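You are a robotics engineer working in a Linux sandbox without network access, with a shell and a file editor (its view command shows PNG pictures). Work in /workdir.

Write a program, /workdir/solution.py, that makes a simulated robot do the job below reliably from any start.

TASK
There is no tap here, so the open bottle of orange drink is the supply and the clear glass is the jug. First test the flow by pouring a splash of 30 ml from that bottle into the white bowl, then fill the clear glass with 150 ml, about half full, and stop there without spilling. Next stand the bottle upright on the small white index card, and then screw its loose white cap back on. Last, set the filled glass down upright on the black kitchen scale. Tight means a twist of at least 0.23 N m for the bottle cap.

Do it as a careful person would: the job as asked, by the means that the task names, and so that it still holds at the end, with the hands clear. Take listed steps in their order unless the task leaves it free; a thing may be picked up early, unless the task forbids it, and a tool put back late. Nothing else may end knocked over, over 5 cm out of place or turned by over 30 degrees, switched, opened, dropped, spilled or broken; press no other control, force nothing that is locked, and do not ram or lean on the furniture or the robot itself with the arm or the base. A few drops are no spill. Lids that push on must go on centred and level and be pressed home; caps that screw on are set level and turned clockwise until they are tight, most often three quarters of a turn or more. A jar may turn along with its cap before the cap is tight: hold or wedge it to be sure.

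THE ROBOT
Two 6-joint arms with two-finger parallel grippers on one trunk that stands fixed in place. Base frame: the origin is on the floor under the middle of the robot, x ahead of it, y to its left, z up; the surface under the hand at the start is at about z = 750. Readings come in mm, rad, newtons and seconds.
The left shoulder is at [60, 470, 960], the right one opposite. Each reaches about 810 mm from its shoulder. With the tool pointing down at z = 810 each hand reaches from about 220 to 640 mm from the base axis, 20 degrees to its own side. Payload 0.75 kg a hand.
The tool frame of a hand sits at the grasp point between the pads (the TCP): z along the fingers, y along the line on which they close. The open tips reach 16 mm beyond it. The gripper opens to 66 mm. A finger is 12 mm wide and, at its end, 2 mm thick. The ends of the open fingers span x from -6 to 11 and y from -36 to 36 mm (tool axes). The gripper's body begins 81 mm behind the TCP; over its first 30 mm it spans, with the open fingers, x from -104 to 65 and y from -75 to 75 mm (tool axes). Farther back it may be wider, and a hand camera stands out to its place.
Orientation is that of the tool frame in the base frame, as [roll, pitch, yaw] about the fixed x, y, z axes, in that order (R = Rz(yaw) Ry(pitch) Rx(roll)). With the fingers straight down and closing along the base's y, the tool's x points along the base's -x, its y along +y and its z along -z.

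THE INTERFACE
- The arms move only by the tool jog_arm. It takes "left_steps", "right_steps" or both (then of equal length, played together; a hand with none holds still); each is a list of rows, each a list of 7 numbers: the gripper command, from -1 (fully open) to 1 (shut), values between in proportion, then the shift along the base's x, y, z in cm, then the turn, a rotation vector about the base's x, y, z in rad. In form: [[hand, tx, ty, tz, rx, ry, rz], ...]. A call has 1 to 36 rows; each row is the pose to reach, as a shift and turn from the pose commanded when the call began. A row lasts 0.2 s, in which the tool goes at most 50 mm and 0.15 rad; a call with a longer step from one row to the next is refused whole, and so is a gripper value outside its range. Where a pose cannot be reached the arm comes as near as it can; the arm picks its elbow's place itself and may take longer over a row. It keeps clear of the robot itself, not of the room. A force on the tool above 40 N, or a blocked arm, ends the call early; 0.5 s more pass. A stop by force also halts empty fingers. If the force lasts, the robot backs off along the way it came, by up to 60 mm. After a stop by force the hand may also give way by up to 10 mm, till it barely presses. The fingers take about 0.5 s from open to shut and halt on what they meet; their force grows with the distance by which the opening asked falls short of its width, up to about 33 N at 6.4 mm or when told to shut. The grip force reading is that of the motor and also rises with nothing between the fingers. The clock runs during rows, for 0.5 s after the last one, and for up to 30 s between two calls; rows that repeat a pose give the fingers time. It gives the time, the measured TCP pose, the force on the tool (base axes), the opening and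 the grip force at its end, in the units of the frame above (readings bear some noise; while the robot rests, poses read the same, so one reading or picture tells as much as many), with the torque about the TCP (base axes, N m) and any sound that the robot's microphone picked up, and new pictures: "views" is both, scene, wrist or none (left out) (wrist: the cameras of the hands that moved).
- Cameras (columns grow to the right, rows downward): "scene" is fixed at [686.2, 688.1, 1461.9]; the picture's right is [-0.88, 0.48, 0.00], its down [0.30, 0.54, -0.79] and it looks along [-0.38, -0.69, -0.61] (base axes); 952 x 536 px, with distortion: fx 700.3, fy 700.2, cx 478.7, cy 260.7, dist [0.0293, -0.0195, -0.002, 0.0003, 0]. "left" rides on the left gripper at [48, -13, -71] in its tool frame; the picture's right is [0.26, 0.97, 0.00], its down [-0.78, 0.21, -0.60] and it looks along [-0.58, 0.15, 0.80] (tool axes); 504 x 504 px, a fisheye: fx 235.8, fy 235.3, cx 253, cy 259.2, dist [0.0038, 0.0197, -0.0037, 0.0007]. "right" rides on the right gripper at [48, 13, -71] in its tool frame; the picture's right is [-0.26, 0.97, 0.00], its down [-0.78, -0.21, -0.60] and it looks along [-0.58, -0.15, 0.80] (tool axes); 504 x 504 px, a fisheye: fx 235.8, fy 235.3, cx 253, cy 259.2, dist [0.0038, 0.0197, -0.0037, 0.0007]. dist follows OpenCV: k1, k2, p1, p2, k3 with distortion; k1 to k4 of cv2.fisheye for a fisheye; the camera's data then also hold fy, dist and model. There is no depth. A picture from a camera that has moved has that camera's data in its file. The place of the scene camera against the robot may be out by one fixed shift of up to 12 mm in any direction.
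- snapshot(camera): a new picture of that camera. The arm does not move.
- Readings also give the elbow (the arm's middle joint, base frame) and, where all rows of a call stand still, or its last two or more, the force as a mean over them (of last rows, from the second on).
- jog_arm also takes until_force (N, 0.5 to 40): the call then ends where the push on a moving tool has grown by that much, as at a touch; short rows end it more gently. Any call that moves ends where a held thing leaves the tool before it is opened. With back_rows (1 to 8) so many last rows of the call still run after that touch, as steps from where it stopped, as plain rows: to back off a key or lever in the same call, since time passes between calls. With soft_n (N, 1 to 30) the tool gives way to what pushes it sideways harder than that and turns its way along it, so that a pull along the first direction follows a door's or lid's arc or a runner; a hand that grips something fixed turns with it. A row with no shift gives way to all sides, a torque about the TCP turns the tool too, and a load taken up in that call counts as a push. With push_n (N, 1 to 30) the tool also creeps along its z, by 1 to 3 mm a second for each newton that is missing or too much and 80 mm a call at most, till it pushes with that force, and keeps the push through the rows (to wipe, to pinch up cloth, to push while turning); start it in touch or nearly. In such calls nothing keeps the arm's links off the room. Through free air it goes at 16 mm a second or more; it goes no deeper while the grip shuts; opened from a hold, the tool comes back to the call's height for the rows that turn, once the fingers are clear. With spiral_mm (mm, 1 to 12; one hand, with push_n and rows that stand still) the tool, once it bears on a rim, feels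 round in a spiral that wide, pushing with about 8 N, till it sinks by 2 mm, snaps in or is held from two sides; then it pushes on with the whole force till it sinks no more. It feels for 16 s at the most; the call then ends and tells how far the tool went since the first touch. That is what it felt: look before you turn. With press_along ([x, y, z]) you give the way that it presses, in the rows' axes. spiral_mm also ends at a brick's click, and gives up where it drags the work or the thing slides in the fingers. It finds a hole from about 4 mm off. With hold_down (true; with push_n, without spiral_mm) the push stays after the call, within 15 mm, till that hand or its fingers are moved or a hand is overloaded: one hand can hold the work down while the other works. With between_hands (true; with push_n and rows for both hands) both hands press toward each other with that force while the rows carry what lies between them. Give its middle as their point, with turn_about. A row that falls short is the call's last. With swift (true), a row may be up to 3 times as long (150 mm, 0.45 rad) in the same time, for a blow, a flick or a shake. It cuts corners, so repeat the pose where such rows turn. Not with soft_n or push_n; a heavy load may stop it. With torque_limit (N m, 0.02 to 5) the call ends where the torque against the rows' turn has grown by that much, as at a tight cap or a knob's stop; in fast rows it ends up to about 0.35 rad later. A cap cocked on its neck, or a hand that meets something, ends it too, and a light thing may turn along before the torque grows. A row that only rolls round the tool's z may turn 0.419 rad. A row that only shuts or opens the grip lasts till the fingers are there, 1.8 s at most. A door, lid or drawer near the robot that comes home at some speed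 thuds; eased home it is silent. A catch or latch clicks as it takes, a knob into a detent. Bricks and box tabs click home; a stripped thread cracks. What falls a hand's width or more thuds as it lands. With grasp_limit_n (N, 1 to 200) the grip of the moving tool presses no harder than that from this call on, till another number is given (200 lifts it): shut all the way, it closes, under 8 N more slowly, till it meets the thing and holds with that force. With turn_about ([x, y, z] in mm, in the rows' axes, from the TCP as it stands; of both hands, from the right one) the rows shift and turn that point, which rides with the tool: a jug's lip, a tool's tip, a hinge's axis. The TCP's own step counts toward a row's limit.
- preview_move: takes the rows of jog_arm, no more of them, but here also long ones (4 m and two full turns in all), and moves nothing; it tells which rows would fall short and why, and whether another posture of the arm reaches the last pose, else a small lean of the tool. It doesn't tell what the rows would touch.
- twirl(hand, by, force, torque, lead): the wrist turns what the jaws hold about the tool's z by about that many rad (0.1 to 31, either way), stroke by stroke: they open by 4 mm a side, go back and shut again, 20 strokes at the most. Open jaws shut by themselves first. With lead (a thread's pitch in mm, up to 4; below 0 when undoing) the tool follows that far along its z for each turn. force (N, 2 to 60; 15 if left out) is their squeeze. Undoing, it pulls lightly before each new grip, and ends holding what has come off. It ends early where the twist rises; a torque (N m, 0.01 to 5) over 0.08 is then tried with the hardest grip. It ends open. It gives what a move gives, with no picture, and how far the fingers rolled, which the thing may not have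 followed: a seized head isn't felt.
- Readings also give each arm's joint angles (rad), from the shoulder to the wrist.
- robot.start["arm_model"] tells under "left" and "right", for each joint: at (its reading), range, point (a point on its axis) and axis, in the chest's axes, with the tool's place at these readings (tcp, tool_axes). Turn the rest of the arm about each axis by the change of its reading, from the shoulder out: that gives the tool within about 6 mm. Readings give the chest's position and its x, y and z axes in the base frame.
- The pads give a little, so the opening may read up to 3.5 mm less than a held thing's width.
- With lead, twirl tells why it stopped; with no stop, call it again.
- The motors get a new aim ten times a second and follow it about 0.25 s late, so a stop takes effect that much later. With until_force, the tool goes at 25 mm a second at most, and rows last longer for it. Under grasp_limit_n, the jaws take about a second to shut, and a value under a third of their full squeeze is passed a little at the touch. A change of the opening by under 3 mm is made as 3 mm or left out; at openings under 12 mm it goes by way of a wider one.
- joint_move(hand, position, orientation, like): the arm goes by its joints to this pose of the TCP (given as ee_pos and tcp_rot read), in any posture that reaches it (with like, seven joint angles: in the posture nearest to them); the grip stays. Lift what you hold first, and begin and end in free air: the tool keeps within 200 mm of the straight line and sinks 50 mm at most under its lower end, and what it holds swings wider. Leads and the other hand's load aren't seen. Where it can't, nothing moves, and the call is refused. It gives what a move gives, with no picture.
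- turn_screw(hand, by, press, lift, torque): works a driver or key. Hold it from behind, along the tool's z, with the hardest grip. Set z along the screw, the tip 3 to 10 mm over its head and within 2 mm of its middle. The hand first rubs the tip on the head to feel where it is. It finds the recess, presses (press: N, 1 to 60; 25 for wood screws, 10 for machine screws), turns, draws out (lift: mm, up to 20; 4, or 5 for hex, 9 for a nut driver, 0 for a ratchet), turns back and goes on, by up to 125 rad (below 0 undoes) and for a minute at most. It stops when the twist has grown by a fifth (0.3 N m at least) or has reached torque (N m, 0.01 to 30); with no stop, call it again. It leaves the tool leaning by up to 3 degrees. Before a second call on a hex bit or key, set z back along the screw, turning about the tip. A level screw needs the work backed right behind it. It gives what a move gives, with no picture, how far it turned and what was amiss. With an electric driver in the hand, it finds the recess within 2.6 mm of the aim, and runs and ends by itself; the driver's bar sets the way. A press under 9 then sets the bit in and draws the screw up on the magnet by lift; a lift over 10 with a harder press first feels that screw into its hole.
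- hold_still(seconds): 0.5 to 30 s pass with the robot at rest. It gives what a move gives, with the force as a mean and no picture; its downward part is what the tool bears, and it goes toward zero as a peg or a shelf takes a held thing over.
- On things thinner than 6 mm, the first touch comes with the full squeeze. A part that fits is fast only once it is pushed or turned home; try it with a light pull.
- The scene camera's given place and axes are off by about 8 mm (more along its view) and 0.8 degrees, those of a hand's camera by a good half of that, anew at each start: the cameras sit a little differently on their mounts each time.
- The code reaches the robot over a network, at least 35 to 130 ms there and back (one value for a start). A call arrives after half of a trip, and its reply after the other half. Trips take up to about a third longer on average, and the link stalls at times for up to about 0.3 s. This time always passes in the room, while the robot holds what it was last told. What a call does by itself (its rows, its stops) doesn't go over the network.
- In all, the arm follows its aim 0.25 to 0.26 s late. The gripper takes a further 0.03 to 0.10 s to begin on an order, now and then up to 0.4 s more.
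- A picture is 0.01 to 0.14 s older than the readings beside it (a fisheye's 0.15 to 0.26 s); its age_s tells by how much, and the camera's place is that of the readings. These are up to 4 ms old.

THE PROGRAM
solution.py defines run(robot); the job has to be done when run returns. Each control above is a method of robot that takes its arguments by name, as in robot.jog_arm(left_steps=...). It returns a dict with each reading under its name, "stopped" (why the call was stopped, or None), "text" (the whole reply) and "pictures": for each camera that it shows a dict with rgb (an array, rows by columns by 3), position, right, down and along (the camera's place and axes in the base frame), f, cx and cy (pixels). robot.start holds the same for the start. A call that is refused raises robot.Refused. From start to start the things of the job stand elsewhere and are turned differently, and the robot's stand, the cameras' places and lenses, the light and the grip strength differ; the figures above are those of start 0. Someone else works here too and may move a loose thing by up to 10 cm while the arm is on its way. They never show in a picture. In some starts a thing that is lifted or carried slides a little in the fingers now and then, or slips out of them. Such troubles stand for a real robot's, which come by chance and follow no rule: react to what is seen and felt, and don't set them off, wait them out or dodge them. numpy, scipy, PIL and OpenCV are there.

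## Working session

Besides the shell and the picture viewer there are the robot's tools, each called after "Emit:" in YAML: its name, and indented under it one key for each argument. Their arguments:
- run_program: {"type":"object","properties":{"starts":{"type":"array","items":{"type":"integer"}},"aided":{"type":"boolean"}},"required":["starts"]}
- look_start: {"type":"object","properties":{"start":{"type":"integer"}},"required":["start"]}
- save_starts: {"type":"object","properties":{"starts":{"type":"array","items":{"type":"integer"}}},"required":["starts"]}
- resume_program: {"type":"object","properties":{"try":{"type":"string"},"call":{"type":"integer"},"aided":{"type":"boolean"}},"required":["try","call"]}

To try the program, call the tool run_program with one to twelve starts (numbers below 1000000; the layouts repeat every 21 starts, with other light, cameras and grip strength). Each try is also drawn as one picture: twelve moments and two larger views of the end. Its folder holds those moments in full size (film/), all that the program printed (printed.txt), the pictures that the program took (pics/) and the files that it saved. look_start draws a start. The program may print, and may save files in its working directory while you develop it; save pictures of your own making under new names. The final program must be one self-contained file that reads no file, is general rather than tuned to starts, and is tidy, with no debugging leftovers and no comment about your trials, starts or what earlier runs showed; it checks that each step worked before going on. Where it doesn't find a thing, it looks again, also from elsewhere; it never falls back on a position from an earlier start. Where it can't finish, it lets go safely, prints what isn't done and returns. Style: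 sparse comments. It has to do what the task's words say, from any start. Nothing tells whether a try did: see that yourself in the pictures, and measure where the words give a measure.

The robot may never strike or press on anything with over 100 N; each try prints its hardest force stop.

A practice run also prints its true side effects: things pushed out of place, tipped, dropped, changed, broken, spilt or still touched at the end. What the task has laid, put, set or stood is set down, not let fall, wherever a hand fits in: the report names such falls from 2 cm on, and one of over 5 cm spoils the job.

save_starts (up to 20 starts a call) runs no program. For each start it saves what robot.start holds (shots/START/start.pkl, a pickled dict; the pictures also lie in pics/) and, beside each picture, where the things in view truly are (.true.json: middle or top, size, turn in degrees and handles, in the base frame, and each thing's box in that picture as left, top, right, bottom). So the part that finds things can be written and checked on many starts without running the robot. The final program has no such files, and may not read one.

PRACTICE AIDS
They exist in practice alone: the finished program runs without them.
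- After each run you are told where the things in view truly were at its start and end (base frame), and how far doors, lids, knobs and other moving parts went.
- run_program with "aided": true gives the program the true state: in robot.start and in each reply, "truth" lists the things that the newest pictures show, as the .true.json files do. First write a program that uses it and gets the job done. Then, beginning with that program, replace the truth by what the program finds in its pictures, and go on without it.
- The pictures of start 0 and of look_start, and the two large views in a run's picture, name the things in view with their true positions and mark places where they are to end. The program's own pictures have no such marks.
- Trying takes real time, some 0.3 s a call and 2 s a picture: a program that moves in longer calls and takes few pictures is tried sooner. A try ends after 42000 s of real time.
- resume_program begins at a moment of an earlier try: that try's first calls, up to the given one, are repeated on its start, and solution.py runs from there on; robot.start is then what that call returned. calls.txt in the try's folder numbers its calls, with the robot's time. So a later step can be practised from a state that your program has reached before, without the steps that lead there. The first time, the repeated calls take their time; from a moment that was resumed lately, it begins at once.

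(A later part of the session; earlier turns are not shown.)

```bash
cd /workdir; cat src/d_job.py
```

```text
class Job:
    # Hand, its place, its yaw and pitch, and the spot on the table that it then overlooks.
    VIEWS = [('left', (400, 280, 1090), (-1.2, 1.5), (430, 230)), ('right', (360, -160, 1090), (0.8, 1.2), (440, -80)),
             ('left', (420, 170, 1090), (-1.2, 1.2), (430, 80)), ('right', (420, -240, 1090), (1.2, 1.3), (450, -170)),
             ('left', (310, 200, 1070), (-1.2, 1.35), (370, 110)), ('left', (480, 400, 1090), (-0.6, 1.5), (430, 380)),
             ('left', (380, 200, 1090), (1.5, 1.35), (370, 450))]
    SURE = {'bottle': 0.8, 'bowl': 0.75, 'glass': 0.75, 'cap': 0.8, 'card': 0.92, 'scale': 0.7}
    BODIES = {'bottle': [(36, 150), (20, 204)], 'glass': [(40, 92)], 'bowl': [(75, 68)]}
    CARRY = TABLE + 310
    # The cap is tight at these twists (N m) once it has been turned so far; its thread ends after three quarters of a turn.
    TURNS, TWISTS = (4.4, 4.85, 5.4), (0.7, 0.4, 0.3)

    def __init__(self, robot):
        self.bot = Bot(robot)
        self.left, self.right = self.bot.left, self.bot.right
        self.eyes = {arm: Eye(arm) for arm in (self.left, self.right)}
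        self.place, self.yaw = {}, {}
        self.hold = self.first_hold = None
        self.bottle, self.bottle_weight, self.most_slide = BOTTLE, 4.4, 6.5
        self.to_fill, self.short_pours = [BOWL, GLASS], 0
        self.gauges = {'bowl': BowlGauge(), 'glass': GlassGauge(self.eyes[self.right])}
        self.card_up = UP
        self.to_left, self.clamp_place = np.zeros(3), None
        self.turned = 0.0

    def note(self, shape, seen):
        self.place[shape.name], self.yaw[shape.name] = seen.level, seen.yaw

    def survey(self, shapes, arms, near=None):
        """Look over the table from one place after another, the nearest first, until these things are found."""
        best, used = {}, set()
        known = self.place.get(shapes[0].name, near)
        for name, p, angles, spot in sorted(self.VIEWS, key=lambda view: 0 if known is None else span(view[3], known)):
            arm = getattr(self.bot, name)
            wanted = [shape for shape in shapes if best.get(shape.name, 0) < self.SURE[shape.name]]
            if wanted and arm in arms:
                arm.travel(arm.inverse(np.array(p, float), tool(*angles)))
                used.add(arm)
                view = self.eyes[arm].look()
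                for shape in wanted:
                    seen = view.find(shape, spot, 260)
                    if seen and seen.score > best.get(shape.name, self.SURE[shape.name] - 0.15):
                        best[shape.name] = seen.score
                        self.note(shape, seen)
        for arm in used - {arms[0]}:
            arm.park()
        for shape in shapes:
            if shape.name not in best:
                raise Trouble(f'the {shape.name} was not found')

    def sight(self, arm, shape, radius, view=None):
        """Look for a thing near its last known place."""
        seen = (view or self.eyes[arm].look()).find(shape, self.place[shape.name], radius)
        if not seen or seen.score < self.SURE[shape.name] - 0.2:
            return None
        self.note(shape, seen)
        return seen

    def approach(self, arm, shape, pose, stations):
        """Near a thing by way of stations (so far back, so far up), looking at each.

        pose(place) gives the hand's offset from the thing and its orientation. Gives the pose and the true vertical.
        """
        for attempt in range(6):
            offset, R = pose(self.place[shape.name])
            up = UP
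            for index, (back, rise) in enumerate(stations):
                expected = self.place[shape.name]
                p = expected + offset - R[:, 2] * back + UP * rise
                if index:
                    arm.line(p, tilt_to(up) @ R, within=2.5)
                else:
                    arm.travel(arm.inverse(p + UP * 30 * (attempt % 3), R))
                    start = arm.p
                seen = self.sight(arm, shape, 30 if index else 130)
                if not seen or span(seen.level, expected) > (22 if index else 45):
                    break
                up = seen.up + up * (index > 0)
                up /= np.linalg.norm(up)
            else:
                return seen.level + offset, tilt_to(up) @ R, up
            if index:
                arm.line(start)
            if not seen:
                self.survey([shape], [arm])
        raise Trouble(f'the {shape.name} could not be approached')

    def room(self, arm, p, R, *others):
        """The gap between the hand and the nearest of these standing things."""
        return min(arm.room(p, R, self.place[name], radius, TABLE + top)
                   for name in others for radius, top in self.BODIES[name])

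    def gap(self, p, radius, *others):
        """The gap between a thing carried low and the nearest of these standing things, as far as it matters."""
        return min(30, *(span(p, self.place[name]) - radius - self.BODIES[name][0][0] for name in others))

    def side_on(self, arm, place, rise=1.5, depth=9.0, askew=0.5, pitch=0.06):
        """A level hand, camera on top, with the fingertips round the bottle's axis; best turned outward by askew."""
        def pose(turn):
            R = tool(arm.bearing(place) - arm.side * turn, pitch, np.pi)
            return UP * rise - depth * R[:, 2], R

        def merit(turn):
            offset, R = pose(turn)
            gap = min(self.room(arm, place + offset - back * R[:, 2], R, 'glass', 'bowl') for back in (0, 25, 50))
            return min(gap, 25) - 10 * abs(turn - askew) - max(arm.reach(place + offset, R) - Arm.EASY_REACH, 0)

        return pose(max(np.arange(askew / 2, 1.2, 0.05), key=merit))

    def from_above(self, arm, place, grip, others, steepest, reach, roll=0.0):
        """The steepest hand that reaches this place, clear of the standing things. grip(R) is its offset from the place."""
        def pose(angles):
            R = tool(arm.bearing(place) - arm.side * angles[0], angles[1], roll)
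            return grip(R), R

        def merit(angles):
            offset, R = pose(angles)
            p = place + offset
            if not (arm.can(p, R, reach) and arm.can(p - R[:, 2] * 110, R)):
                return -1e3
            gap = min(self.room(arm, p - R[:, 2] * back, R, *others) for back in (0, 55, 110))
            return min(gap, 30) + 12 * angles[1] - 5 * abs(angles[0])

        turns = np.arange(0.4 if roll else -1.5, 1.51, 0.15)
        angles = max(((turn, pitch) for turn in turns for pitch in np.arange(steepest, 0.5, -0.07)), key=merit)
        if merit(angles) == -1e3:
            raise Trouble(f'the {arm.name} hand cannot reach {np.round(place).tolist()}')
        return pose(angles)

    def carry(self, arm, take, use):
        """Take a thing and do something with it, gripping anew if it slides in the fingers or slips out."""
        for _ in range(14):
            try:
                try:
                    take(arm)
                    return use()
                except Slid as trouble:
                    print(f'Gripping anew, as {trouble}.')
                    self.put_back()
            except Lost as trouble:
                print(f'Looking for the {self.hold.shape.name}, as {trouble}.')
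                arm.release()
                arm.line(arm.p + UP * 50)
                if span(arm.p, self.hold.origin[0]) > 60:
                    self.survey([self.hold.shape], [arm, self.left if arm is self.right else self.right])
        raise Trouble(f'gripping the {self.hold.shape.name} anew did not help')

    def set_down(self, p):
        """Lower what is held until it stands, which should be with the hand at about this place, and let go."""
        arm = self.hold.arm
        arm.held_width -= 5
        arm.line(p + UP * 14, step=14, within=3)
        if not arm.lower(p[2] - 35):
            raise Lost('nothing took the weight of the held thing')
        arm.release(arm.opening + 10)
        if self.hold.shape is GLASS:
            arm.set_opening(30)
            arm.line(arm.p + UP * 50, step=12)
        else:
            arm.set_opening(66)
            arm.line(arm.p - arm.R[:, 2] * 70 + UP * 45)

    def put_back(self):
        hold = self.hold
        p, R = hold.origin
        hold.arm.held_width -= 5
        hold.inspect()
        if hold.shape is CAP:
            hold.arm.travel(hold.arm.inverse(p + UP * 35, R))
        else:
            if hold.shape is not GLASS:
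                away = at(p + R @ hold.first - self.place['glass'], 0)
                p = p + away * max(90 / np.linalg.norm(away) - 1, 0)
            hold.arm.line(at(p, max(hold.arm.p[2], p[2] + 35)), hold.upright(R), step=20, within=6)
        self.set_down(p + UP * hold.slide)

    def take_bottle(self, arm):
        """Take the bottle by its neck and lift it off the table."""
        for _ in range(4):
            p, R, up = self.approach(arm, self.bottle, lambda place: self.side_on(arm, place), [(100, 80), (45, 5), (0, 0)])
            if np.linalg.norm(p - arm.p) > 1.5:
                arm.line(p, R, within=2)
            if 33 < arm.set_opening(0) < 43:
                hold = self.hold = Hold(self.eyes[arm], self.bottle, self.place['bottle'], up)
                if hold.seen and hold.point[0] > -7 and 1 < hold.point[2] < 11:
                    arm.held_width, arm.load = 34.8, self.bottle_weight
                    arm.pick_up(42)
                    return self.check_bottle()
            arm.release()
            arm.line(arm.p - arm.R[:, 2] * 60)
        raise Trouble('the bottle could not be gripped')

    def check_bottle(self, slide=9.5):
        """The fingers widen toward the hand, so the lip sinks between them sooner where the neck lies deeper."""
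        if self.hold.inspect():
            height, _, depth = self.hold.point
            sunk = 0.2 * (9 - depth) - height
            if sunk > slide or depth > 15:
                self.most_slide += 0.7 * (sunk < self.most_slide + 2)
                raise Slid('the bottle has slid')

    def hoist_bottle(self):
        self.hold.arm.hoist(self.CARRY, lambda p: self.gap(p, 36, 'glass', 'bowl'))
        self.check_bottle()

    def beside_glass(self, spout, place):
        """The right hand's pose in which its camera is beside the glass, as high as the drink is to rise."""
        arm = self.right
        for away in range(90, 260, 10):
            for turn in (0.3, 0.45, 0.6):
                yaw = arm.bearing(place) + turn
                p, R = place - away * heading(yaw) - UP * 38, tool(yaw, 0.6)
                if arm.can(p, R, 535) and arm.room_to(p, R, *spout.pose(1.5, spout.over)) > 45:
                    return p, R
        raise Trouble('the glass cannot be watched')

    def overlook_glass(self, spout):
        p, R = self.beside_glass(spout, spout.place)
        if span(self.right.p, p) > 60:
            self.right.travel(self.right.inverse(p + UP * 175, R))
        return p, R

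    def watch_glass(self, spout):
        """Bring the right camera down beside the glass. Gives whether the glass is still there."""
        arm = self.right
        p, R = self.overlook_glass(spout)
        for rise in (175, 135, 205):
            arm.line(p + UP * rise, R)
            seen = self.eyes[arm].look().find(GLASS, spout.place, 55)
            if seen and seen.score > 0.55:
                p, R = self.beside_glass(spout, seen.level)
                arm.line(p + UP * 62, tilt_to(seen.up) @ R, step=18)
                if arm.lower(p[2] + 10, 10):
                    break
                arm.line(p, tilt_to(seen.up) @ R, step=8, within=2.5)
                self.gauges['glass'].face(seen.level, seen.up)
                return True
        return False

    def pour_into(self, spout):
        gauge = self.gauges[spout.shape.name]
        spout.hover()
        if spout.shape is GLASS:
            self.overlook_glass(spout)
        self.check_bottle(self.most_slide)
        for _ in range(4):
            if not spout.search(3):
                self.right.park()
                if not spout.search():
                    raise Trouble(f'the {spout.shape.name} was not found')
            found = spout.place
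            watched = spout.shape is BOWL or self.watch_glass(spout)
            if watched and spout.aim() and span(spout.place, found) < 25 and gauge.ready(spout):
                amount = spout.pour(gauge)
                print(f'The {spout.shape.name} holds about {amount:.0f} ml.')
                if amount < gauge.TARGET - gauge.SLACK:
                    self.short_pours += 1
                    raise (Slid if self.short_pours < 2 else Trouble)('the bottle gave too little')
                self.left.load = self.bottle_weight = self.bottle_weight - 0.01 * gauge.TARGET
                return
            self.right.park()
        raise Trouble(f'the bottle could not be brought over the {spout.shape.name}')

    def pour_all(self):
        self.first_hold = self.first_hold or self.hold
        self.hoist_bottle()
        for shape in list(self.to_fill):
            # With the lip sunk between the fingers, the drink would run over them or the tilted bottle lever out.
            self.check_bottle(self.most_slide)
            spout = Spout(self.hold, shape, self.place[shape.name])
            try:
                self.pour_into(spout)
                self.to_fill.remove(shape)
            finally:
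                self.place[shape.name] = spout.place
                spout.straighten()
                self.right.park()
        # A bottle that slipped out and was taken up elsewhere has to come back within the right hand's reach.
        if span(self.hold.origin[0], self.right.shoulder) > 720:
            self.hold.origin, self.hold.up = self.first_hold.origin, self.first_hold.up
        self.put_back()
        if not self.sight(self.left, BOTTLE, 40):
            self.survey([BOTTLE], [self.left])

    def pour(self):
        self.right.park()
        self.survey([BOTTLE, BOWL, GLASS], [self.left, self.right])
        self.carry(self.left, self.take_bottle, self.pour_all)
        self.left.park()

    def draw_card(self):
        """Where the left hand could not reach a bottle on the card, a fingertip draws the card a little nearer."""
        arm, far = self.right, span(self.place['card'], self.left.shoulder)

        def pose(place):
            return self.from_above(arm, place, lambda R: -R @ [11, 0, 16], ['bottle', 'glass'], 1.3, 535)

        if far > 800:
            p, R, _ = self.approach(arm, CARD, pose, [(110, 0)])
            arm.set_opening(0)
            arm.line(p + UP * 22, R, step=14, within=2.5)
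            if arm.lower(p[2] - 30):
                pull = at(self.left.shoulder - p, 0) * min(far - 780, 40) / far
                arm.follow(arm.straight(arm.p + pull, arm.R, 4.0), press=3.0)
            arm.line(arm.p + UP * 50)
            arm.release()

    def spot_on_card(self):
        """The card's middle, or so far along the card that the left hand can reach the bottle to hold it."""
< truncated lines 311-377 >
...rt of the cap's lower edge."""
        return at(-R @ [5, 0, 10], -12 - (R @ [11, 0, 16])[2])

    def take_cap(self, arm):
        def pose(place):
            return self.from_above(arm, place, self.cap_grip, ['bottle', 'glass'], self.cap_pitch(), 535)

        for _ in range(4):
            p, R, up = self.approach(arm, CAP, pose, [(110, 0), (25, 10)])
            arm.line(p + UP * 8, R, step=10, within=2)
            arm.line(p, R, step=4, within=2)
            if 36 < arm.set_opening(0) < 44:
                self.hold = Hold(self.eyes[arm], CAP, self.place['cap'], up)
                arm.held_width = arm.opening
                arm.line(arm.p + UP * 25, step=8)
                return arm.line(arm.p - arm.R[:, 2] * 60)
            arm.release()
            arm.line(arm.p - arm.R[:, 2] * 60)
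        raise Trouble('the cap could not be gripped')

    def hold_bottle(self):
        """The left fingertips take the bottle's shoulder; the farther it stands, the lower, where it is wider.

        Gives the place of the ring by the left arm's readings.
        """
        arm, seen_by_right = self.left, self.place['bottle']

        def pose(place):
            far = span(place, arm.shoulder)
            lower = np.clip(1.7 * (far - 806), 0, 25)
            return self.side_on(arm, place, -19 - lower, max(10, far - 789), 0.2, 0.06 + lower / 200)

        self.place['bottle'] = seen_by_right + self.to_left
        back = max(60.0, span(self.place['bottle'], arm.shoulder) - 750)
        _, _, up = self.approach(arm, self.bottle, pose, [(back + 50, 100), (back, 35)])
        for _ in range(3):
            offset, R = pose(self.place['bottle'])
            p = self.place['bottle'] + offset
            if np.linalg.norm(p - arm.p) < 6:
                break
            (arm.stretch if arm.reach(p, R) > arm.EASY_REACH else arm.line)(p, tilt_to(up) @ R)
            self.sight(arm, self.bottle, 20)
        self.clamp_place = arm.p
        self.clamp()
        self.renew_clamp()
        ring = self.place['bottle']
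        self.place['bottle'] = seen_by_right if span(ring - self.to_left, seen_by_right) < 25 else ring - self.to_left
        return ring

    def clamp(self):
        """The sloping shoulder squeezes the fingertips upward, so the arm presses down as far as its range allows."""
        arm = self.left
        arm.follow([arm.q], learn=False, lean=1)
        arm.set_opening(0)
        if self.clamped:
            arm.follow([arm.q], press=float(np.clip(170 * (arm.HIGH[1] - arm.q[1]), 0.1, 6)))

    def renew_clamp(self):
        """Fingertips that have crept up toward the neck take the bottle lower again, or else let go of it."""
        arm = self.left
        if arm.grip > 0 and 33 < arm.opening < 47:
            lower, R = at(self.clamp_place, arm.p[2] + arm.opening - 57), arm.R
            arm.follow([arm.q], learn=False, lean=1)
            arm.release()
            arm.stretch(lower, R)
            self.clamp()
        if arm.grip > 0 and not self.clamped:
            arm.release()

    @property
    def clamped(self):
        return self.left.grip > 0 and self.left.opening > 43

    def hands_off(self):
        with suppress(Trouble):
            self.right.line(self.right.p + UP * 40, within=8)
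        self.right.park()
        # Open fingers would sink onto the bottle's shoulder if the arm still leaned on it.
        self.left.follow([self.left.q], learn=False, lean=-1)
        self.left.release()
        self.left.draw_in(min(520, self.left.reach(self.left.p, self.left.R) - 40))
        self.left.park()

    def stroke_yaws(self, pitch, ring):
        """The yaws from and to which the right hand can turn the cap beside the left hand."""
        arm, p = self.right, self.place['bottle'] + UP * 28
        for least in (8, 3, -2):
            runs = [[]]
            for yaw in arm.bearing(p) + np.arange(-0.8, 1.1, 0.1):
                R = tool(yaw, pitch)
                if arm.can(p, R) and arm.room_to(ring + UP * 24 + self.cap_grip(R), R, self.left.p, self.left.R) > least:
                    runs[-1].append(yaw)
                else:
                    runs.append([])
            yaws = max(runs, key=len)
            if len(yaws) > 5:
                return yaws[-1], max(yaws[0], yaws[-1] - 1.4)
        raise Trouble('there is no room to turn the cap')

    def over_neck(self, R):
        """Bring the cap to just above the neck. Gives the place of the ring."""
        arm, hold = self.right, self.hold
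        ring = self.place['bottle']
        for rise in (58, 45, 45):
            arm.line(ring + UP * rise - R @ hold.point, R, step=8, within=3)
            view = self.eyes[arm].look()
            hold.inspect(view)
            up = arm.R @ hold.axis
            seen = hold.hidden(view, (21, 0), (21, -15)).held(NECK, ring, up, 0.01, 12)
            if seen.score > 0.4:
                ring = seen.place + (up - UP) * rise
                if rise < 50 and span(ring, hold.place) < 5:
                    break
        return ring

    def check_cap(self):
        """A cap that is pressed off its middle can turn between the pads."""
        arm, hold = self.right, self.hold
        view, up = self.eyes[arm].look(), arm.R @ hold.axis
        level = view.held(CAP, hold.place, up, 0.02)
        free = view.held(CAP, level.place, up, 0.2)
        if free.score > level.score + 0.1 and free.up @ up < np.cos(0.17):
            arm.line(arm.p + UP * 25, step=8, within=6)
            raise Slid('the cap has turned in the fingers')

    def seat_cap(self, R):
        """Hook the cap's near edge over the neck's lip, then level it: it sinks 9 mm, onto the thread."""
        arm, hold = self.right, self.hold
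        arm.travel(arm.inverse(self.place['bottle'] - R @ [25, 0, 75], R))
        self.sight(arm, BOTTLE, 35)
        R = hold.upright(R)
        up, ahead, tilted = R @ hold.axis, np.cross(R[:, 1], UP), rot(-0.08 * R[:, 1]) @ R
        landings = []
        for short, past in ((8, 3), (6, 4), (9, 2), (5, 5), (7, 3), (10, 4)):
            self.renew_clamp()
            neck, edge = self.over_neck(R) - 15 * (up - UP), hold.point - 15 * hold.axis
            arm.line(at(neck - short * ahead - tilted @ edge, arm.p[2]), tilted, step=6, within=1.2)
            if not arm.lower(arm.p[2] - 42, 3.0):
                break
            landings.append(hold.place[2])
            lip = sorted(landings)[len(landings) // 2]
            arm.follow(arm.straight(at(neck + past * ahead - tilted @ edge, arm.p[2]), tilted, 1.2), press=3.0)
            arm.follow(arm.straight(arm.p + (arm.R - R) @ edge + ahead - 5 * UP, R, 1.2, 0.02, edge), press=3.0, rest=3)
            arm.relax()
            self.check_cap()
            if hold.place[2] < lip - 5.5:
                self.place['cap'], self.bottle = hold.place, CAPPED
                return
            arm.line(arm.p + UP * (max(landings) + 11 - hold.place[2]), step=6, within=4)
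        raise Slid('the cap did not go onto the neck')

    def over_cap(self, R):
        """Bring the open hand to just above the cap on the bottle. Gives the middle of the cap's top."""
        arm = self.right
        if arm.grip > 0:
            arm.relax()
            arm.release(58)
            arm.line(arm.p + UP * 18, step=10, within=6)
        for rise in (18, 18, 60, 18, 18):
            expected = self.place['cap']
            arm.line(expected + self.cap_grip(R) + UP * rise, R, within=3)
            view = self.eyes[arm].look()
            seen = view.find(CAP._replace(height=210), expected, rise + 8)
            # An open neck is as round as the cap, but dark inside.
            if seen and seen.score > 0.5 and view.whiteness(seen.place, 12) > 115:
                self.place['cap'] = seen.place
                if rise < 20 and span(seen.place, expected) < 15:
                    return seen.place
        self.bottle = BOTTLE
        raise Lost('the cap is not on the bottle')

    def twist(self):
        """The twist between cap and bottle: the mean of what the two wrists feel."""
        axis = self.right.R[:, 2]
        return float(self.right.read('wrist_torque') @ axis / axis[2] - self.left.read('wrist_torque')[2]) / 2

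    def turn_cap(self, pose, stroke):
        """One stroke; near the end of the thread it goes in steps. Gives whether the cap is tight."""
        arm, start, before = self.right, self.right.R, self.turned
        free = float(np.clip(self.TURNS[0] - before, 0.15, stroke))
        angles = np.arange(free, stroke + 0.01, 0.12) if stroke - free > 0.6 else [free]
        for last, angle in zip([0, *angles], angles):
            steps = [0, *ease(int((angle - last) / 0.06) + 1)]
            stopped = arm.follow([pose(last + (angle - last) * u) for u in steps], press=3.0, rest=2)
            self.turned = before - rotvec(arm.R @ start.T)[2]
            if stopped or not self.clamped:
                break
            if self.twist() > np.interp(self.turned, self.TURNS, self.TWISTS, left=np.inf):
                return True
        return False

    def tighten_cap(self, stroke):
        """Turn the cap stroke by stroke. The hand's error differs between the two ends of a stroke, so both are measured."""
        arm = self.right
        initial = rot_z(stroke) @ arm.R
        self.turned = 0.0
        end, top = self.over_cap(arm.R), self.over_cap(initial)
        shift, clamps = end - top, 1

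        def pose(angle):
            R = rot_z(-angle) @ initial
            error = rot_z((stroke - angle) / 2) @ shift * np.sin(angle / 2) / np.sin(stroke / 2)
            return arm.inverse(top + error + self.cap_grip(R), R)

        for _ in range(int(8 / stroke) + 4):
            self.renew_clamp()
            if not self.clamped and clamps < 4:
                clamps += 1
                self.hands_off()
                self.hold_bottle()
                arm.travel(arm.inverse(top + self.cap_grip(initial) + UP * 60, initial))
                top = self.over_cap(initial)
            arm.line(top + self.cap_grip(initial), initial, step=6, within=2)
            if 36 < arm.set_opening(0) < 44 and self.turn_cap(pose, stroke):
                self.over_cap(arm.R)
                return
            self.place['cap'] = top
            top = self.over_cap(initial)
        raise Trouble('the cap did not get tight')

    def screw_on(self):
        arm, hold = self.right, self.hold
        pitch = np.arcsin(-hold.origin[1][2, 2])
        arm.park()
        try:
            first, last = self.stroke_yaws(pitch, self.hold_bottle())
            self.seat_cap(hold.upright(tool(last, pitch)))
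            self.tighten_cap(first - last)
        finally:
            self.hands_off()

    def cap_bottle(self):
        self.carry(self.right, self.take_cap, self.screw_on)
        self.approach(self.right, CAPPED, lambda place: self.side_on(self.right, place), [(70, 45)])
        self.mend_stand()
        self.right.park()

    def on_rim(self, place):
        """A hand that pinches the glass's wall at one side, with the fingers' lower edges clear of the rim behind."""
        def grip(R):
            slope = np.tan(np.arcsin(-R[2, 2]) - 0.35)
            depth, side = np.clip(26 * slope, 14, 27), np.sign((self.left.shoulder - place) @ R[:, 1])
            return R @ [-1, 38 * side, -16] + np.cross(UP, R[:, 1]) * (depth / slope - 9) / 2 - UP * depth

        return self.from_above(self.left, place, grip, ['bottle', 'bowl'], 1.4, 535, np.pi)

    def take_glass(self, arm):
        self.approach(arm, SCALE, lambda place: self.on_rim(place + UP * 92), [(90, 190)])
        arm.set_opening(30)
        for _ in range(4):
            p, R, up = self.approach(arm, GLASS, self.on_rim, [(90, 60), (0, 45)])
            arm.line(p + UP * 36, R, step=10, within=2.5)
            arm.line(p, R, step=8, within=2.5)
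            if 1 < arm.set_opening(0) < 12:
                self.hold = Hold(self.eyes[arm], GLASS, self.place['glass'], up)
                arm.held_width, arm.load = 0.0, 4.2
                arm.pick_up(35)
                if arm.burden(arm.q) > 560:
                    arm.hoist(self.hold.origin[0][2] + 38, lambda p: self.gap(p, 80, 'bowl', 'bottle'), reach=560)
                if self.hold.inspect() and self.hold.slide < 9:
                    return
                self.put_back()
            else:
                arm.release(30)
                arm.line(arm.p + UP * 50, step=12)
        raise Trouble('the glass could not be gripped')

    def onto_scale(self):
        """The glass goes just high enough to clear the scale, as the drink would splash out in a longer fall."""
        arm, hold = self.left, self.hold
        height = hold.origin[0][2] + 38 + 2 * max(hold.slide, 0)
        if arm.p[2] < height - 4:
            arm.line(at(arm.p, height), step=8)
        for _ in range(3):
            scale, R = self.place['scale'], hold.origin[1]
            R = hold.upright(rot_z(arm.bearing(scale) - arm.bearing(hold.origin[0])) @ R)
            arm.line(at(scale - R @ hold.point, height), R, step=14, turn=0.05)
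            view = hold.eye.look()
            hold.inspect(view)
            seen = hold.hidden(view, (41, 0), (37, -92)).find(SCALE, scale, 110)
            if not seen or seen.score < self.SURE['scale'] or span(seen.level, scale) < 20:
                break
            self.note(SCALE, seen)
        self.place['glass'] = hold.place
        self.set_down(at(arm.p, hold.origin[0][2] + 18 + hold.slide))

    def weigh_glass(self):
        self.survey([SCALE], [self.left, self.right])
        self.carry(self.left, self.take_glass, self.onto_scale)
        seen = self.eyes[self.left].look().find(GLASS._replace(height=110), self.place['glass'], 40)
        self.left.park()
        if not seen or seen.score < 0.3 or span(seen.level, self.place['scale']) > 45:
            raise Trouble('the glass does not stand on the scale')

    def steps(self):
        yield 'pour 30 ml into the bowl and 150 ml into the glass', self.pour
        yield 'stand the bottle on the card', self.stand_bottle
        yield 'screw the cap on', self.cap_bottle
        yield 'set the glass on the scale', self.weigh_glass

    def give_up(self):
        """Set down what is held and take the hands away."""
        with suppress(Trouble):
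            if self.hold and self.hold.arm.held_width is not None:
                self.put_back()
        for arm in (self.right, self.left):
            with suppress(Trouble):
                if arm.held_width is None:
                    arm.release()
                    arm.park()


def run(robot):
    job = Job(robot)
    steps = list(job.steps())
    for index, (_, step) in enumerate(steps):
        try:
            step()
        except Trouble as trouble:
            job.give_up()
            print(f'Stopped, as {trouble}. Not done:', '; '.join(name for name, _ in steps[index:]))
            return
    print('Done.')
```

```bash
cd /workdir; cat src/a_arm.py; cat dev/sub.py; cat dev/x3.py
```

```text
"""Pour 30 ml into the bowl and 150 ml into the glass, cap the bottle on the card, set the glass on the scale.

Lengths are in mm and angles in rad, in the base frame, unless a name says otherwise.
"""
import re
from collections import namedtuple
from contextlib import suppress

import cv2
import numpy as np
from scipy.ndimage import map_coordinates
from scipy.spatial.transform import Rotation

TABLE = 750.0
UP = np.array([0.0, 0.0, 1.0])


class Trouble(Exception):
    """A step did not work and could not be mended."""


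class Lost(Trouble):
    """A held thing has left the fingers."""


class Slid(Trouble):
    """A held thing has slid so far that it has to be gripped anew."""


class Stalled(Trouble):
    """The shoulder is too weak to raise the arm at this reach."""


def rot(vector):
    return Rotation.from_rotvec(np.array(vector, float)).as_matrix()


def rotvec(matrix):
    return Rotation.from_matrix(matrix).as_rotvec()


def rot_y(angle):
    return rot([0, angle, 0])


def rot_z(angle):
    return rot([0, 0, angle])


def tilt_to(up):
    return Rotation.align_vectors([up], [UP])[0].as_matrix()


def heading(angle):
    return np.array([np.cos(angle), np.sin(angle), 0.0])


def at(xy, z):
    return np.array([xy[0], xy[1], z], float)


def span(a, b):
    return float(np.hypot(a[0] - b[0], a[1] - b[1]))


def tool(yaw, pitch, roll=0.0):
    """Fingers along yaw, pitched below the horizontal; the camera is below at roll 0 and on top at roll pi."""
    z = heading(yaw) * np.cos(pitch) - UP * np.sin(pitch)
    y = heading(yaw + np.pi / 2)
    return np.stack([np.cross(y, z), y, z], 1) @ rot_z(roll)


def ease(count):
    u = np.arange(1, count + 1) / count
    return 0.6 * u + 0.4 * u * u * (3 - 2 * u)


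class Arm:
    """Moves one arm along joint paths, commanding ahead of each joint's sag and friction."""

    UPPER, KINK, FORE, HAND = np.hypot(60, 300), np.arctan2(60, 300), 300.0, 199.7
    LOW = np.array([-3.0, -1.8, 0.3, -3.0, 0.06, -2.9])
    HIGH = np.array([3.0, 1.215, 3.05, 3.0, 2.17, 2.9])
    STIFFNESS = np.array([145e3, 220e3])
    EASY_REACH = 545.0
    CLEAR = TABLE + 235
    PARKED = np.array([0.1, 0.1, 1.3, 0.0, 1.7, 0.0])
    BALLS = np.array([[x, 0, -96] for x in (-84, -50, 0, 45)] + [[48, 0, -87], [0, 0, -150], [0, 0, -200]]
                     + [[3, s * y, z] for y, z in ((30, -96), (56, -96), (44, -50), (38, -22), (34, 4)) for s in (-1, 1)])
    RADII = np.array([22.0] * 13 + [15.0] * 2 + [9.0] * 2)

    def __init__(self, bot, name):
        self.bot, self.name = bot, name
        self.side = 1.0 if name == 'right' else -1.0
        start = bot.state
        self.shoulder = np.array(start['chest position']) + start['arm_model'][name]['point'][1]
        self.sag = np.array([0.0, 0.025, 0.006, 0.0, 0.003, 0.0])
        self.friction = np.array([0.003, 0.021, 0.008, 0.003, 0.006, 0.003])
        self.aim, self.aim_known = self.q, False
        self.grip = -1.0
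        self.load = 0.0
        self.held_width = None

    def read(self, what):
        return np.array(self.bot.state[f'{self.name}_{what}'], float)

    @property
    def q(self):
        return np.delete(self.read('joint angles'), 2)

    @property
    def p(self):
        return self.forward(self.q)[0]

    @property
    def R(self):
        return self.forward(self.q)[1]

    @property
    def opening(self):
        return float(self.read('grip_width'))

    def forward(self, q):
        base = rot_z(self.side * q[0])
        fore = base @ rot_y(q[1] + q[2])
        elbow = self.shoulder + base @ rot_y(q[1]) @ [60, 0, 300]
        R = fore @ rot_z(self.side * q[3]) @ rot_y(q[4]) @ rot_z(self.side * q[5])
        return elbow + fore[:, 2] * self.FORE + R[:, 2] * self.HAND, R, elbow

    def inverse(self, p, R):
        w = p - R[:, 2] * self.HAND - self.shoulder
        cos = np.clip((w @ w - self.UPPER ** 2 - self.FORE ** 2) / (2 * self.UPPER * self.FORE), -1, 1)
        bend = np.arccos(cos)
        lift = np.arctan2(np.hypot(w[0], w[1]), w[2]) - np.arctan2(self.FORE * np.sin(bend), self.UPPER + self.FORE * cos)
        return self.with_wrist([self.side * np.arctan2(w[1], w[0]), lift - self.KINK, bend + self.KINK], R)

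    def with_wrist(self, q, R):
        M = (rot_z(self.side * q[0]) @ rot_y(q[1] + q[2])).T @ R
        wrist = [self.side * np.arctan2(M[1, 2], M[0, 2]), np.arccos(np.clip(M[2, 2], -1, 1)),
                 self.side * np.arctan2(M[2, 1], -M[2, 0])]
        return np.r_[q[:3], wrist]

    def bearing(self, p):
        return float(np.arctan2(p[1] - self.shoulder[1], p[0] - self.shoulder[0]))

    def reach(self, p, R):
        return float(np.linalg.norm(p - R[:, 2] * self.HAND - self.shoulder))

    def can(self, p, R, reach=EASY_REACH):
        q, spare = self.inverse(p, R), np.array([0, 0, 0, 0.15, 0.12, 0.15])
        return self.reach(p, R) <= reach and bool(np.all(q > self.LOW + spare) and np.all(q < self.HIGH - spare))

    def lowest(self, p, R):
        return ((p + self.BALLS @ R.T)[:, 2] - self.RADII).min()

    def room(self, p, R, place, radius, top):
        """The gap between the hand and an upright cylinder."""
        balls = p + self.BALLS @ R.T
        aside = np.hypot(balls[:, 0] - place[0], balls[:, 1] - place[1]) - radius
        return float((np.hypot(np.maximum(aside, 0), np.maximum(balls[:, 2] - top, 0)) - self.RADII).min())

    def room_to(self, p, R, other_p, other_R):
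        """The gap between the two hands in these poses."""
        mine, theirs = p + self.BALLS @ R.T, other_p + self.BALLS @ other_R.T
        return float((np.linalg.norm(mine[:, None] - theirs, axis=2) - self.RADII[:, None] - self.RADII).min())

    def yielding(self, q, force):
        """How far the joints give way to a downward force on the tool."""
        p, _, elbow = self.forward(q)
        levers = np.array([span(p, self.shoulder), span(p, self.shoulder) - span(elbow, self.shoulder)])
        return np.r_[0, force * levers / self.STIFFNESS, 0, 0, 0]

    def take_over(self):
        """Make the commanded pose a known one, as it is not at the start or after a stop of either arm."""
        self.aim = self.q - self.sag
        aim = self.aim - self.yielding(self.q, self.load)
        p, R, _ = self.forward(aim)
        with suppress(Trouble):
            self.bot.call('joint_move', hand=self.name, position=p.tolist(),
                          orientation=Rotation.from_matrix(R).as_euler('xyz').tolist(), like=self.read('joint angles').tolist())
            self.aim, self.aim_known = aim, True

    def send(self, aims):
        """Command these joint angles, a row each; gives the reason for a stop, or None."""
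        rows, last = [], self.aim
        for aim in aims:
            (a, A, _), (b, B, _) = self.forward(last), self.forward(aim)
            count = int(max(np.linalg.norm(b - a) / 46, np.linalg.norm(rotvec(B @ A.T)) / 0.135)) + 1
            rows += [last + (aim - last) * (i + 1) / count for i in range(count)]
            last = aim
        for first in range(0, len(rows), 36):
            p0, R0, _ = self.forward(self.aim)
            poses = [self.forward(q) for q in rows[first:first + 36]]
            steps = [[self.grip, *((p - p0) / 10).tolist(), *rotvec(R @ R0.T).tolist()] for p, R, _ in poses]
            reply = self.bot.call('jog_arm', **{f'{self.name}_steps': steps})
            stopped = reply['stopped']
            short = reply.get(f'{self.name} hand out of reach, approached as far as the arm can') or ''
            done = int(re.findall(r'row (\d+)', short)[-1]) if 'would meet' in short else len(steps)
            self.aim = rows[first + done - 1]
            for arm in (self.bot.left, self.bot.right) if stopped else ():
                arm.aim, arm.aim_known = arm.q - arm.sag, False
            for arm in (self.bot.left, self.bot.right):
                arm.check_hold(stopped or '')
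            if stopped or done < len(steps):
                return stopped or short
        return None

    def check_hold(self, stopped):
        if self.held_width is None:
            return
        if f'({self.name} hand): the held thing left' in stopped or self.opening < self.held_width - 10:
            self.held_width, self.load = None, 0.0
            raise Lost(f'the {self.name} hand lost what it held')
        if self.opening < self.held_width - 1.8:
            self.held_width = self.opening
            raise Slid(f'what the {self.name} hand holds has slid')

    def follow(self, path, press=0.0, learn=True, lean=0, rest=1):
        """Follow joint angles. press: newtons downward; lean: the way that shoulder and elbow both push."""
        if not self.aim_known:
            self.take_over()
        start, way = self.q, np.zeros(6)
        passed, aims = start.copy(), []
        for q in path:
            moved = np.abs(q - passed) > 0.0012
            way[moved], passed[moved] = np.sign(q - passed)[moved], q[moved]
            if lean:
                way[1:3] = lean
            if press:
                way[1], way[2] = 1, way[2] or 1
            aim = q - self.sag - self.yielding(q, self.load - press) + way * self.friction
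            aims.append(np.where(way == 0, self.aim, aim))
        stopped = self.send(aims + aims[-1:] * rest)
        if learn and self.aim_known and not stopped and not press:
            error = self.q - path[-1]
            valid = (way != 0) & ((np.abs(self.q - start) > 0.001) | (error * way < 0)) & (np.abs(error) < 0.04)
            self.sag += 0.55 * error * valid
            self.friction = np.maximum(self.friction - 0.25 * error * way * valid, 0.001)
        return stopped

    def straight(self, p, R, step, turn=0.08, about=np.zeros(3)):
        """The joint angles along which a point of the tool goes straight; step and turn are per row of 0.2 s."""
        p0, R0, _ = self.forward(self.q)
        w = rotvec(R @ R0.T)
        a, b = p0 + R0 @ about, p + R @ about
        path = []
        for u in ease(int(max(np.linalg.norm(b - a) / step, np.linalg.norm(w) / turn)) + 1):
            Ru = rot(w * u) @ R0
            path.append(self.inverse(a + (b - a) * u - Ru @ about, Ru))
        if np.any(path[-1] < self.LOW) or np.any(path[-1] > self.HIGH):
            raise Trouble(f'the {self.name} hand cannot reach {np.round(p).tolist()}')
        return path

    def line(self, p, R=None, step=25.0, turn=0.08, within=4.0):
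        """A straight move through free air."""
        R = self.R if R is None else R
        for attempt in range(4):
            stopped = self.follow(self.straight(p, R, step, turn))
            if stopped:
                if attempt >= 2:
                    raise Trouble(f'the {self.name} arm was stopped: {stopped}')
                step, turn = step / 2, turn / 2
            elif np.linalg.norm(self.p - p) < within and np.linalg.norm(rotvec(R @ self.R.T)) < 0.01 * within:
                return
        if np.linalg.norm(self.p - p) > 15:
            raise Trouble(f'the {self.name} arm did not arrive')

    def raised(self, q):
        """These joint angles, with the shoulder turned up until the hand is above everything on the table."""
        q, R = np.array(q, float), self.forward(q)[1]
        for _ in range(4):
            p = self.forward(q)[0]
            missing = self.CLEAR - self.lowest(p, R)
            if missing > 0.5:
                q = self.with_wrist(q - [0, missing / span(p - R[:, 2] * self.HAND, self.shoulder), 0, 0, 0, 0], R)
        return q

    def swing(self, q, step=0.11, shape=np.array, lean=0):
        """A move by the joints; shape may alter the angles along the way."""
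        for _ in range(3):
            start = self.q
            path = [shape(start + (q - start) * u) for u in ease(int(np.abs(q - start).max() / step) + 1)]
            stopped = self.follow(path, lean=lean)
            if not stopped:
                return
            step /= 2
        raise Trouble(f'the {self.name} arm was stopped: {stopped}')

    def lifted(self, q):
        """Like raised, but the wrist keeps its angles."""
        p, R, _ = self.forward(q)
        missing = max(self.CLEAR - self.lowest(p, R), 0)
        return q - [0, missing / max(span(p, self.shoulder), 150), 0, 0, 0, 0]

    def travel(self, q):
        """Up, over everything and down to these joint angles, with nothing in the hand that could spill."""
        up, over = self.raised(self.q), self.raised(q)
        if np.abs(up - self.q).max() > 0.005:
            self.swing(up, 0.06, lean=-1)
        self.draw_in(self.EASY_REACH)
        self.swing(over, shape=self.lifted)
        if np.abs(over - q).max() > 0.005:
            self.swing(q, 0.05)

    def park(self):
        self.travel(self.PARKED)

    def stretch(self, p, R):
        """Near full stretch, shoulder and elbow turning against each other read as a large force: go up and over."""
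        def level(q):
            return self.with_wrist(q, R)

        for _ in range(2):
            start, goal = self.q, self.inverse(p, R)
            goal = level(np.minimum(goal, self.HIGH))
            shoulder, elbow = (goal - start)[1:3]
            if shoulder * elbow < 0 and abs(elbow) > 0.02:
                over = level([goal[0], min(start[1], goal[1]), min(start[2], goal[2])])
                self.swing(over, 0.05, level, lean=-1)
                if self.q[1] - over[1] > 0.07:
                    raise Stalled(f'the {self.name} arm does not rise')
                shoulder = 1
            self.swing(goal, 0.04, level, lean=np.sign(shoulder))
            if np.linalg.norm(self.p - self.forward(goal)[0]) < 4:
                return

    def draw_in(self, reach, height=None):
        p, R = at(self.p, height or self.p[2]), self.R
        if self.reach(p, R) > reach + 10:
            wrist = p - R[:, 2] * self.HAND - self.shoulder
            self.stretch(p - at(wrist, 0) * (1 - np.sqrt(reach ** 2 - wrist[2] ** 2) / np.hypot(*wrist[:2])), R)
        elif height:
            self.line(p, step=18)

    def burden(self, q):
        """The shoulder's work, as a distance. Beyond about 590 it can hold the load but not raise it."""
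        p, R, _ = self.forward(q)
        return (p - R[:, 2] * (self.HAND - 98) - self.shoulder) @ heading(self.side * q[0]) + 39 * (self.load - 4.4)

    def pick_up(self, rise):
        """Lift straight up or, far out, by the elbow, which is strong enough at any distance."""
        R, top, path = self.R, self.p[2] + rise, [self.q]
        if self.burden(self.q) < 560:
            return self.line(at(self.p, top), step=6, within=6)
        for row in range(1, 30):
            if self.forward(path[-1])[0][2] < top:
                path.append(self.with_wrist(path[-1] - [0, 0, min(0.005 * row, 0.02), 0, 0, 0], R))
        self.follow(path, learn=False, lean=-1)

    def folded(self, turn, bearing):
        """The joint angles with the hand turned outward by so much and the TCP on this bearing."""
        q = self.with_wrist(self.q, rot_z(-self.side * turn) @ self.R)
        return q + [self.side * (bearing - self.bearing(self.forward(q)[0])), 0, 0, 0, 0, 0]

    def hoist(self, height, room, reach=505.0):
        """Raise a load that hangs clear of the table, folding the hand in where the shoulder needs that.

        room(p) tells how free a place on the way is.
        """
        for limit in (572, 545, 520):
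            start = self.bearing(self.p)
            turn = next((turn for turn in np.arange(0, 1.6, 0.1) if self.burden(self.folded(turn, start)) < limit), 1.6)
            if turn:
                ways = [[self.folded(turn * u, start + aside * u) for u in ease(int(turn / 0.07) + 1)]
                        for aside in sorted(np.arange(-0.3, 0.31, 0.05), key=abs)]
                self.follow(max(ways, key=lambda way: sum(room(self.forward(q)[0]) for q in way)), learn=False, lean=-1)
            q, R = self.q, self.R
            trial = [self.with_wrist(q - [0, rise, 0, 0, 0, 0], R) for rise in (0.01, 0.025, 0.04, 0.05)]
            self.follow(trial, learn=False, lean=-1)
            if q[1] - self.q[1] > 0.028:
                with suppress(Stalled):
                    return self.draw_in(reach, height)
        raise Trouble(f'the {self.name} arm cannot raise the load')

    def lower(self, floor, step=4.0):
        """Go down until something bears the hand, at most to this height; gives whether it did."""
        p, R = self.p, self.R
        for z in np.arange(p[2] - step, floor - step, -step):
            stopped = self.follow([self.inverse(at(p, z), R)], learn=False, lean=1)
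            if stopped or self.p[2] - z > 7:
                self.relax()
                return True
        return False

    def relax(self):
        """Stay here, pressing no more than the hand's load does."""
        self.send([self.q - self.sag] * 2)

    def set_opening(self, width):
        self.grip = float(np.clip(1 - width / 33, -1, 1))
        self.send([self.aim] * 4)
        return self.opening

    def release(self, width=66.0):
        self.held_width, self.load = None, 0.0
        self.set_opening(width)


class Bot:
    """The robot's newest readings and its two arms."""

    def __init__(self, robot):
        self.robot = robot
        self.state = dict(robot.start)
        self.left, self.right = Arm(self, 'left'), Arm(self, 'right')

    def call(self, control, **arguments):
        try:
            reply = getattr(self.robot, control)(**arguments)
        except self.robot.Refused as refusal:
            raise Trouble(f'{control} was refused: {refusal}') from refusal
        self.state.update(reply)
        return reply
def sub(f,a,b):
    p='/workdir/src/'+f; s=open(p).read(); assert s.count(a)==1,(f,a,s.count(a)); open(p,'w').write(s.replace(a,b))


_job = run
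def run(robot):
    if 'truth' not in robot.start:
        return _job(robot)
    import sys
    out = open('log.txt', 'w')
    T, last, on = {}, [0, 0], [False]
    def note(r):
        for t in r.get('truth') or []:
            if t['centre'][0] < 720: T[t['name']] = t
    note(robot.start)
    j = Job(robot)
    def log(*a): print(round(j.bot.state['t']), *[np.round(x, 1) if isinstance(x, np.ndarray) else round(x, 2) if isinstance(x, float) else x for x in a], file=out, flush=True)
    def tr(name):
        t = T.get(name)
        return t and ([round(v) for v in t['centre']], round(t['yaw']), round(span(t['centre'], j.left.shoulder)))
    b = lambda: ('B', tr('sports drink bottle'), 'cap', tr('bottle cap'))
    def who():
        f, names = sys._getframe(2), []
        for _ in range(9):
            if f and hasattr(Job, f.f_code.co_name): names.append(f.f_code.co_name)
            f = f and f.f_back
        return '<'.join(names[:2])
    call = Bot.call
    def logged(self, control, **a):
        r = call(self, control, **a); note(r)
        if r.get('stopped'): log('STOP', who(), r['stopped'][:70])
        L = j.left
        if on[0] == 'cap' and L.grip > 0 and (abs(L.opening - last[0]) > 0.4 or abs(L.p[2] - last[1]) > 1):
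            last[:] = L.opening, L.p[2]
            log('  L', who(), L.opening, 'z', float(L.p[2]), 'r', span(L.p, L.shoulder), 'F', L.read('ft_force'), 'g', float(L.read('grip_force')))
        if on[0] == 'glass' and L.held_width is not None:
            log('  G', who(), 'rise', float(L.p[2] - j.hold.origin[0][2]), 'burden', float(L.burden(L.q)), 'slide', j.hold.slide, tr('tumbler'))
        return r
    Bot.call = logged
    init = Trouble.__init__
    def linit(self, *a): log('TROUBLE', type(self).__name__, *a, *b()); init(self, *a)
    Trouble.__init__ = linit
    def wrap(name, extra=lambda: ()):
        f = getattr(Job, name)
        def g(self, *a):
            r = None
            try:
                r = f(self, *a); return r
            finally: log(name, r, *extra())
        setattr(Job, name, g)
    wrap('draw_card', lambda: (tr('index card'), j.place['card']))
    wrap('spot_on_card', lambda: (tr('index card'), j.place['card'], j.to_left))
    wrap('on_card', lambda: (tr('index card'), *b()))
    wrap('hold_bottle', lambda: (j.left.opening, *b()))
    wrap('check_cap', lambda: (j.hold.place, *b()))
    wrap('turn_cap', lambda: (j.turned, j.twist(), j.left.opening))
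    wrap('renew_clamp', lambda: (j.left.opening,))
    try:
        j.right.park()
        j.survey([BOTTLE, BOWL, GLASS], [j.left, j.right])
        j.approach(j.left, BOTTLE, lambda place: j.side_on(j.left, place), [(100, 80), (70, 45)])
        j.left.park()
        log('card', tr('index card'))
        j.stand_bottle(); on[0] = 'cap'
        j.cap_bottle(); on[0] = 'glass'
        log('CAPPED', *b(), tr('index card'))
        j.weigh_glass(); log('DONE', tr('tumbler'), tr('kitchen scale'))
    except Exception as t:
        log('ERR', repr(t))
```

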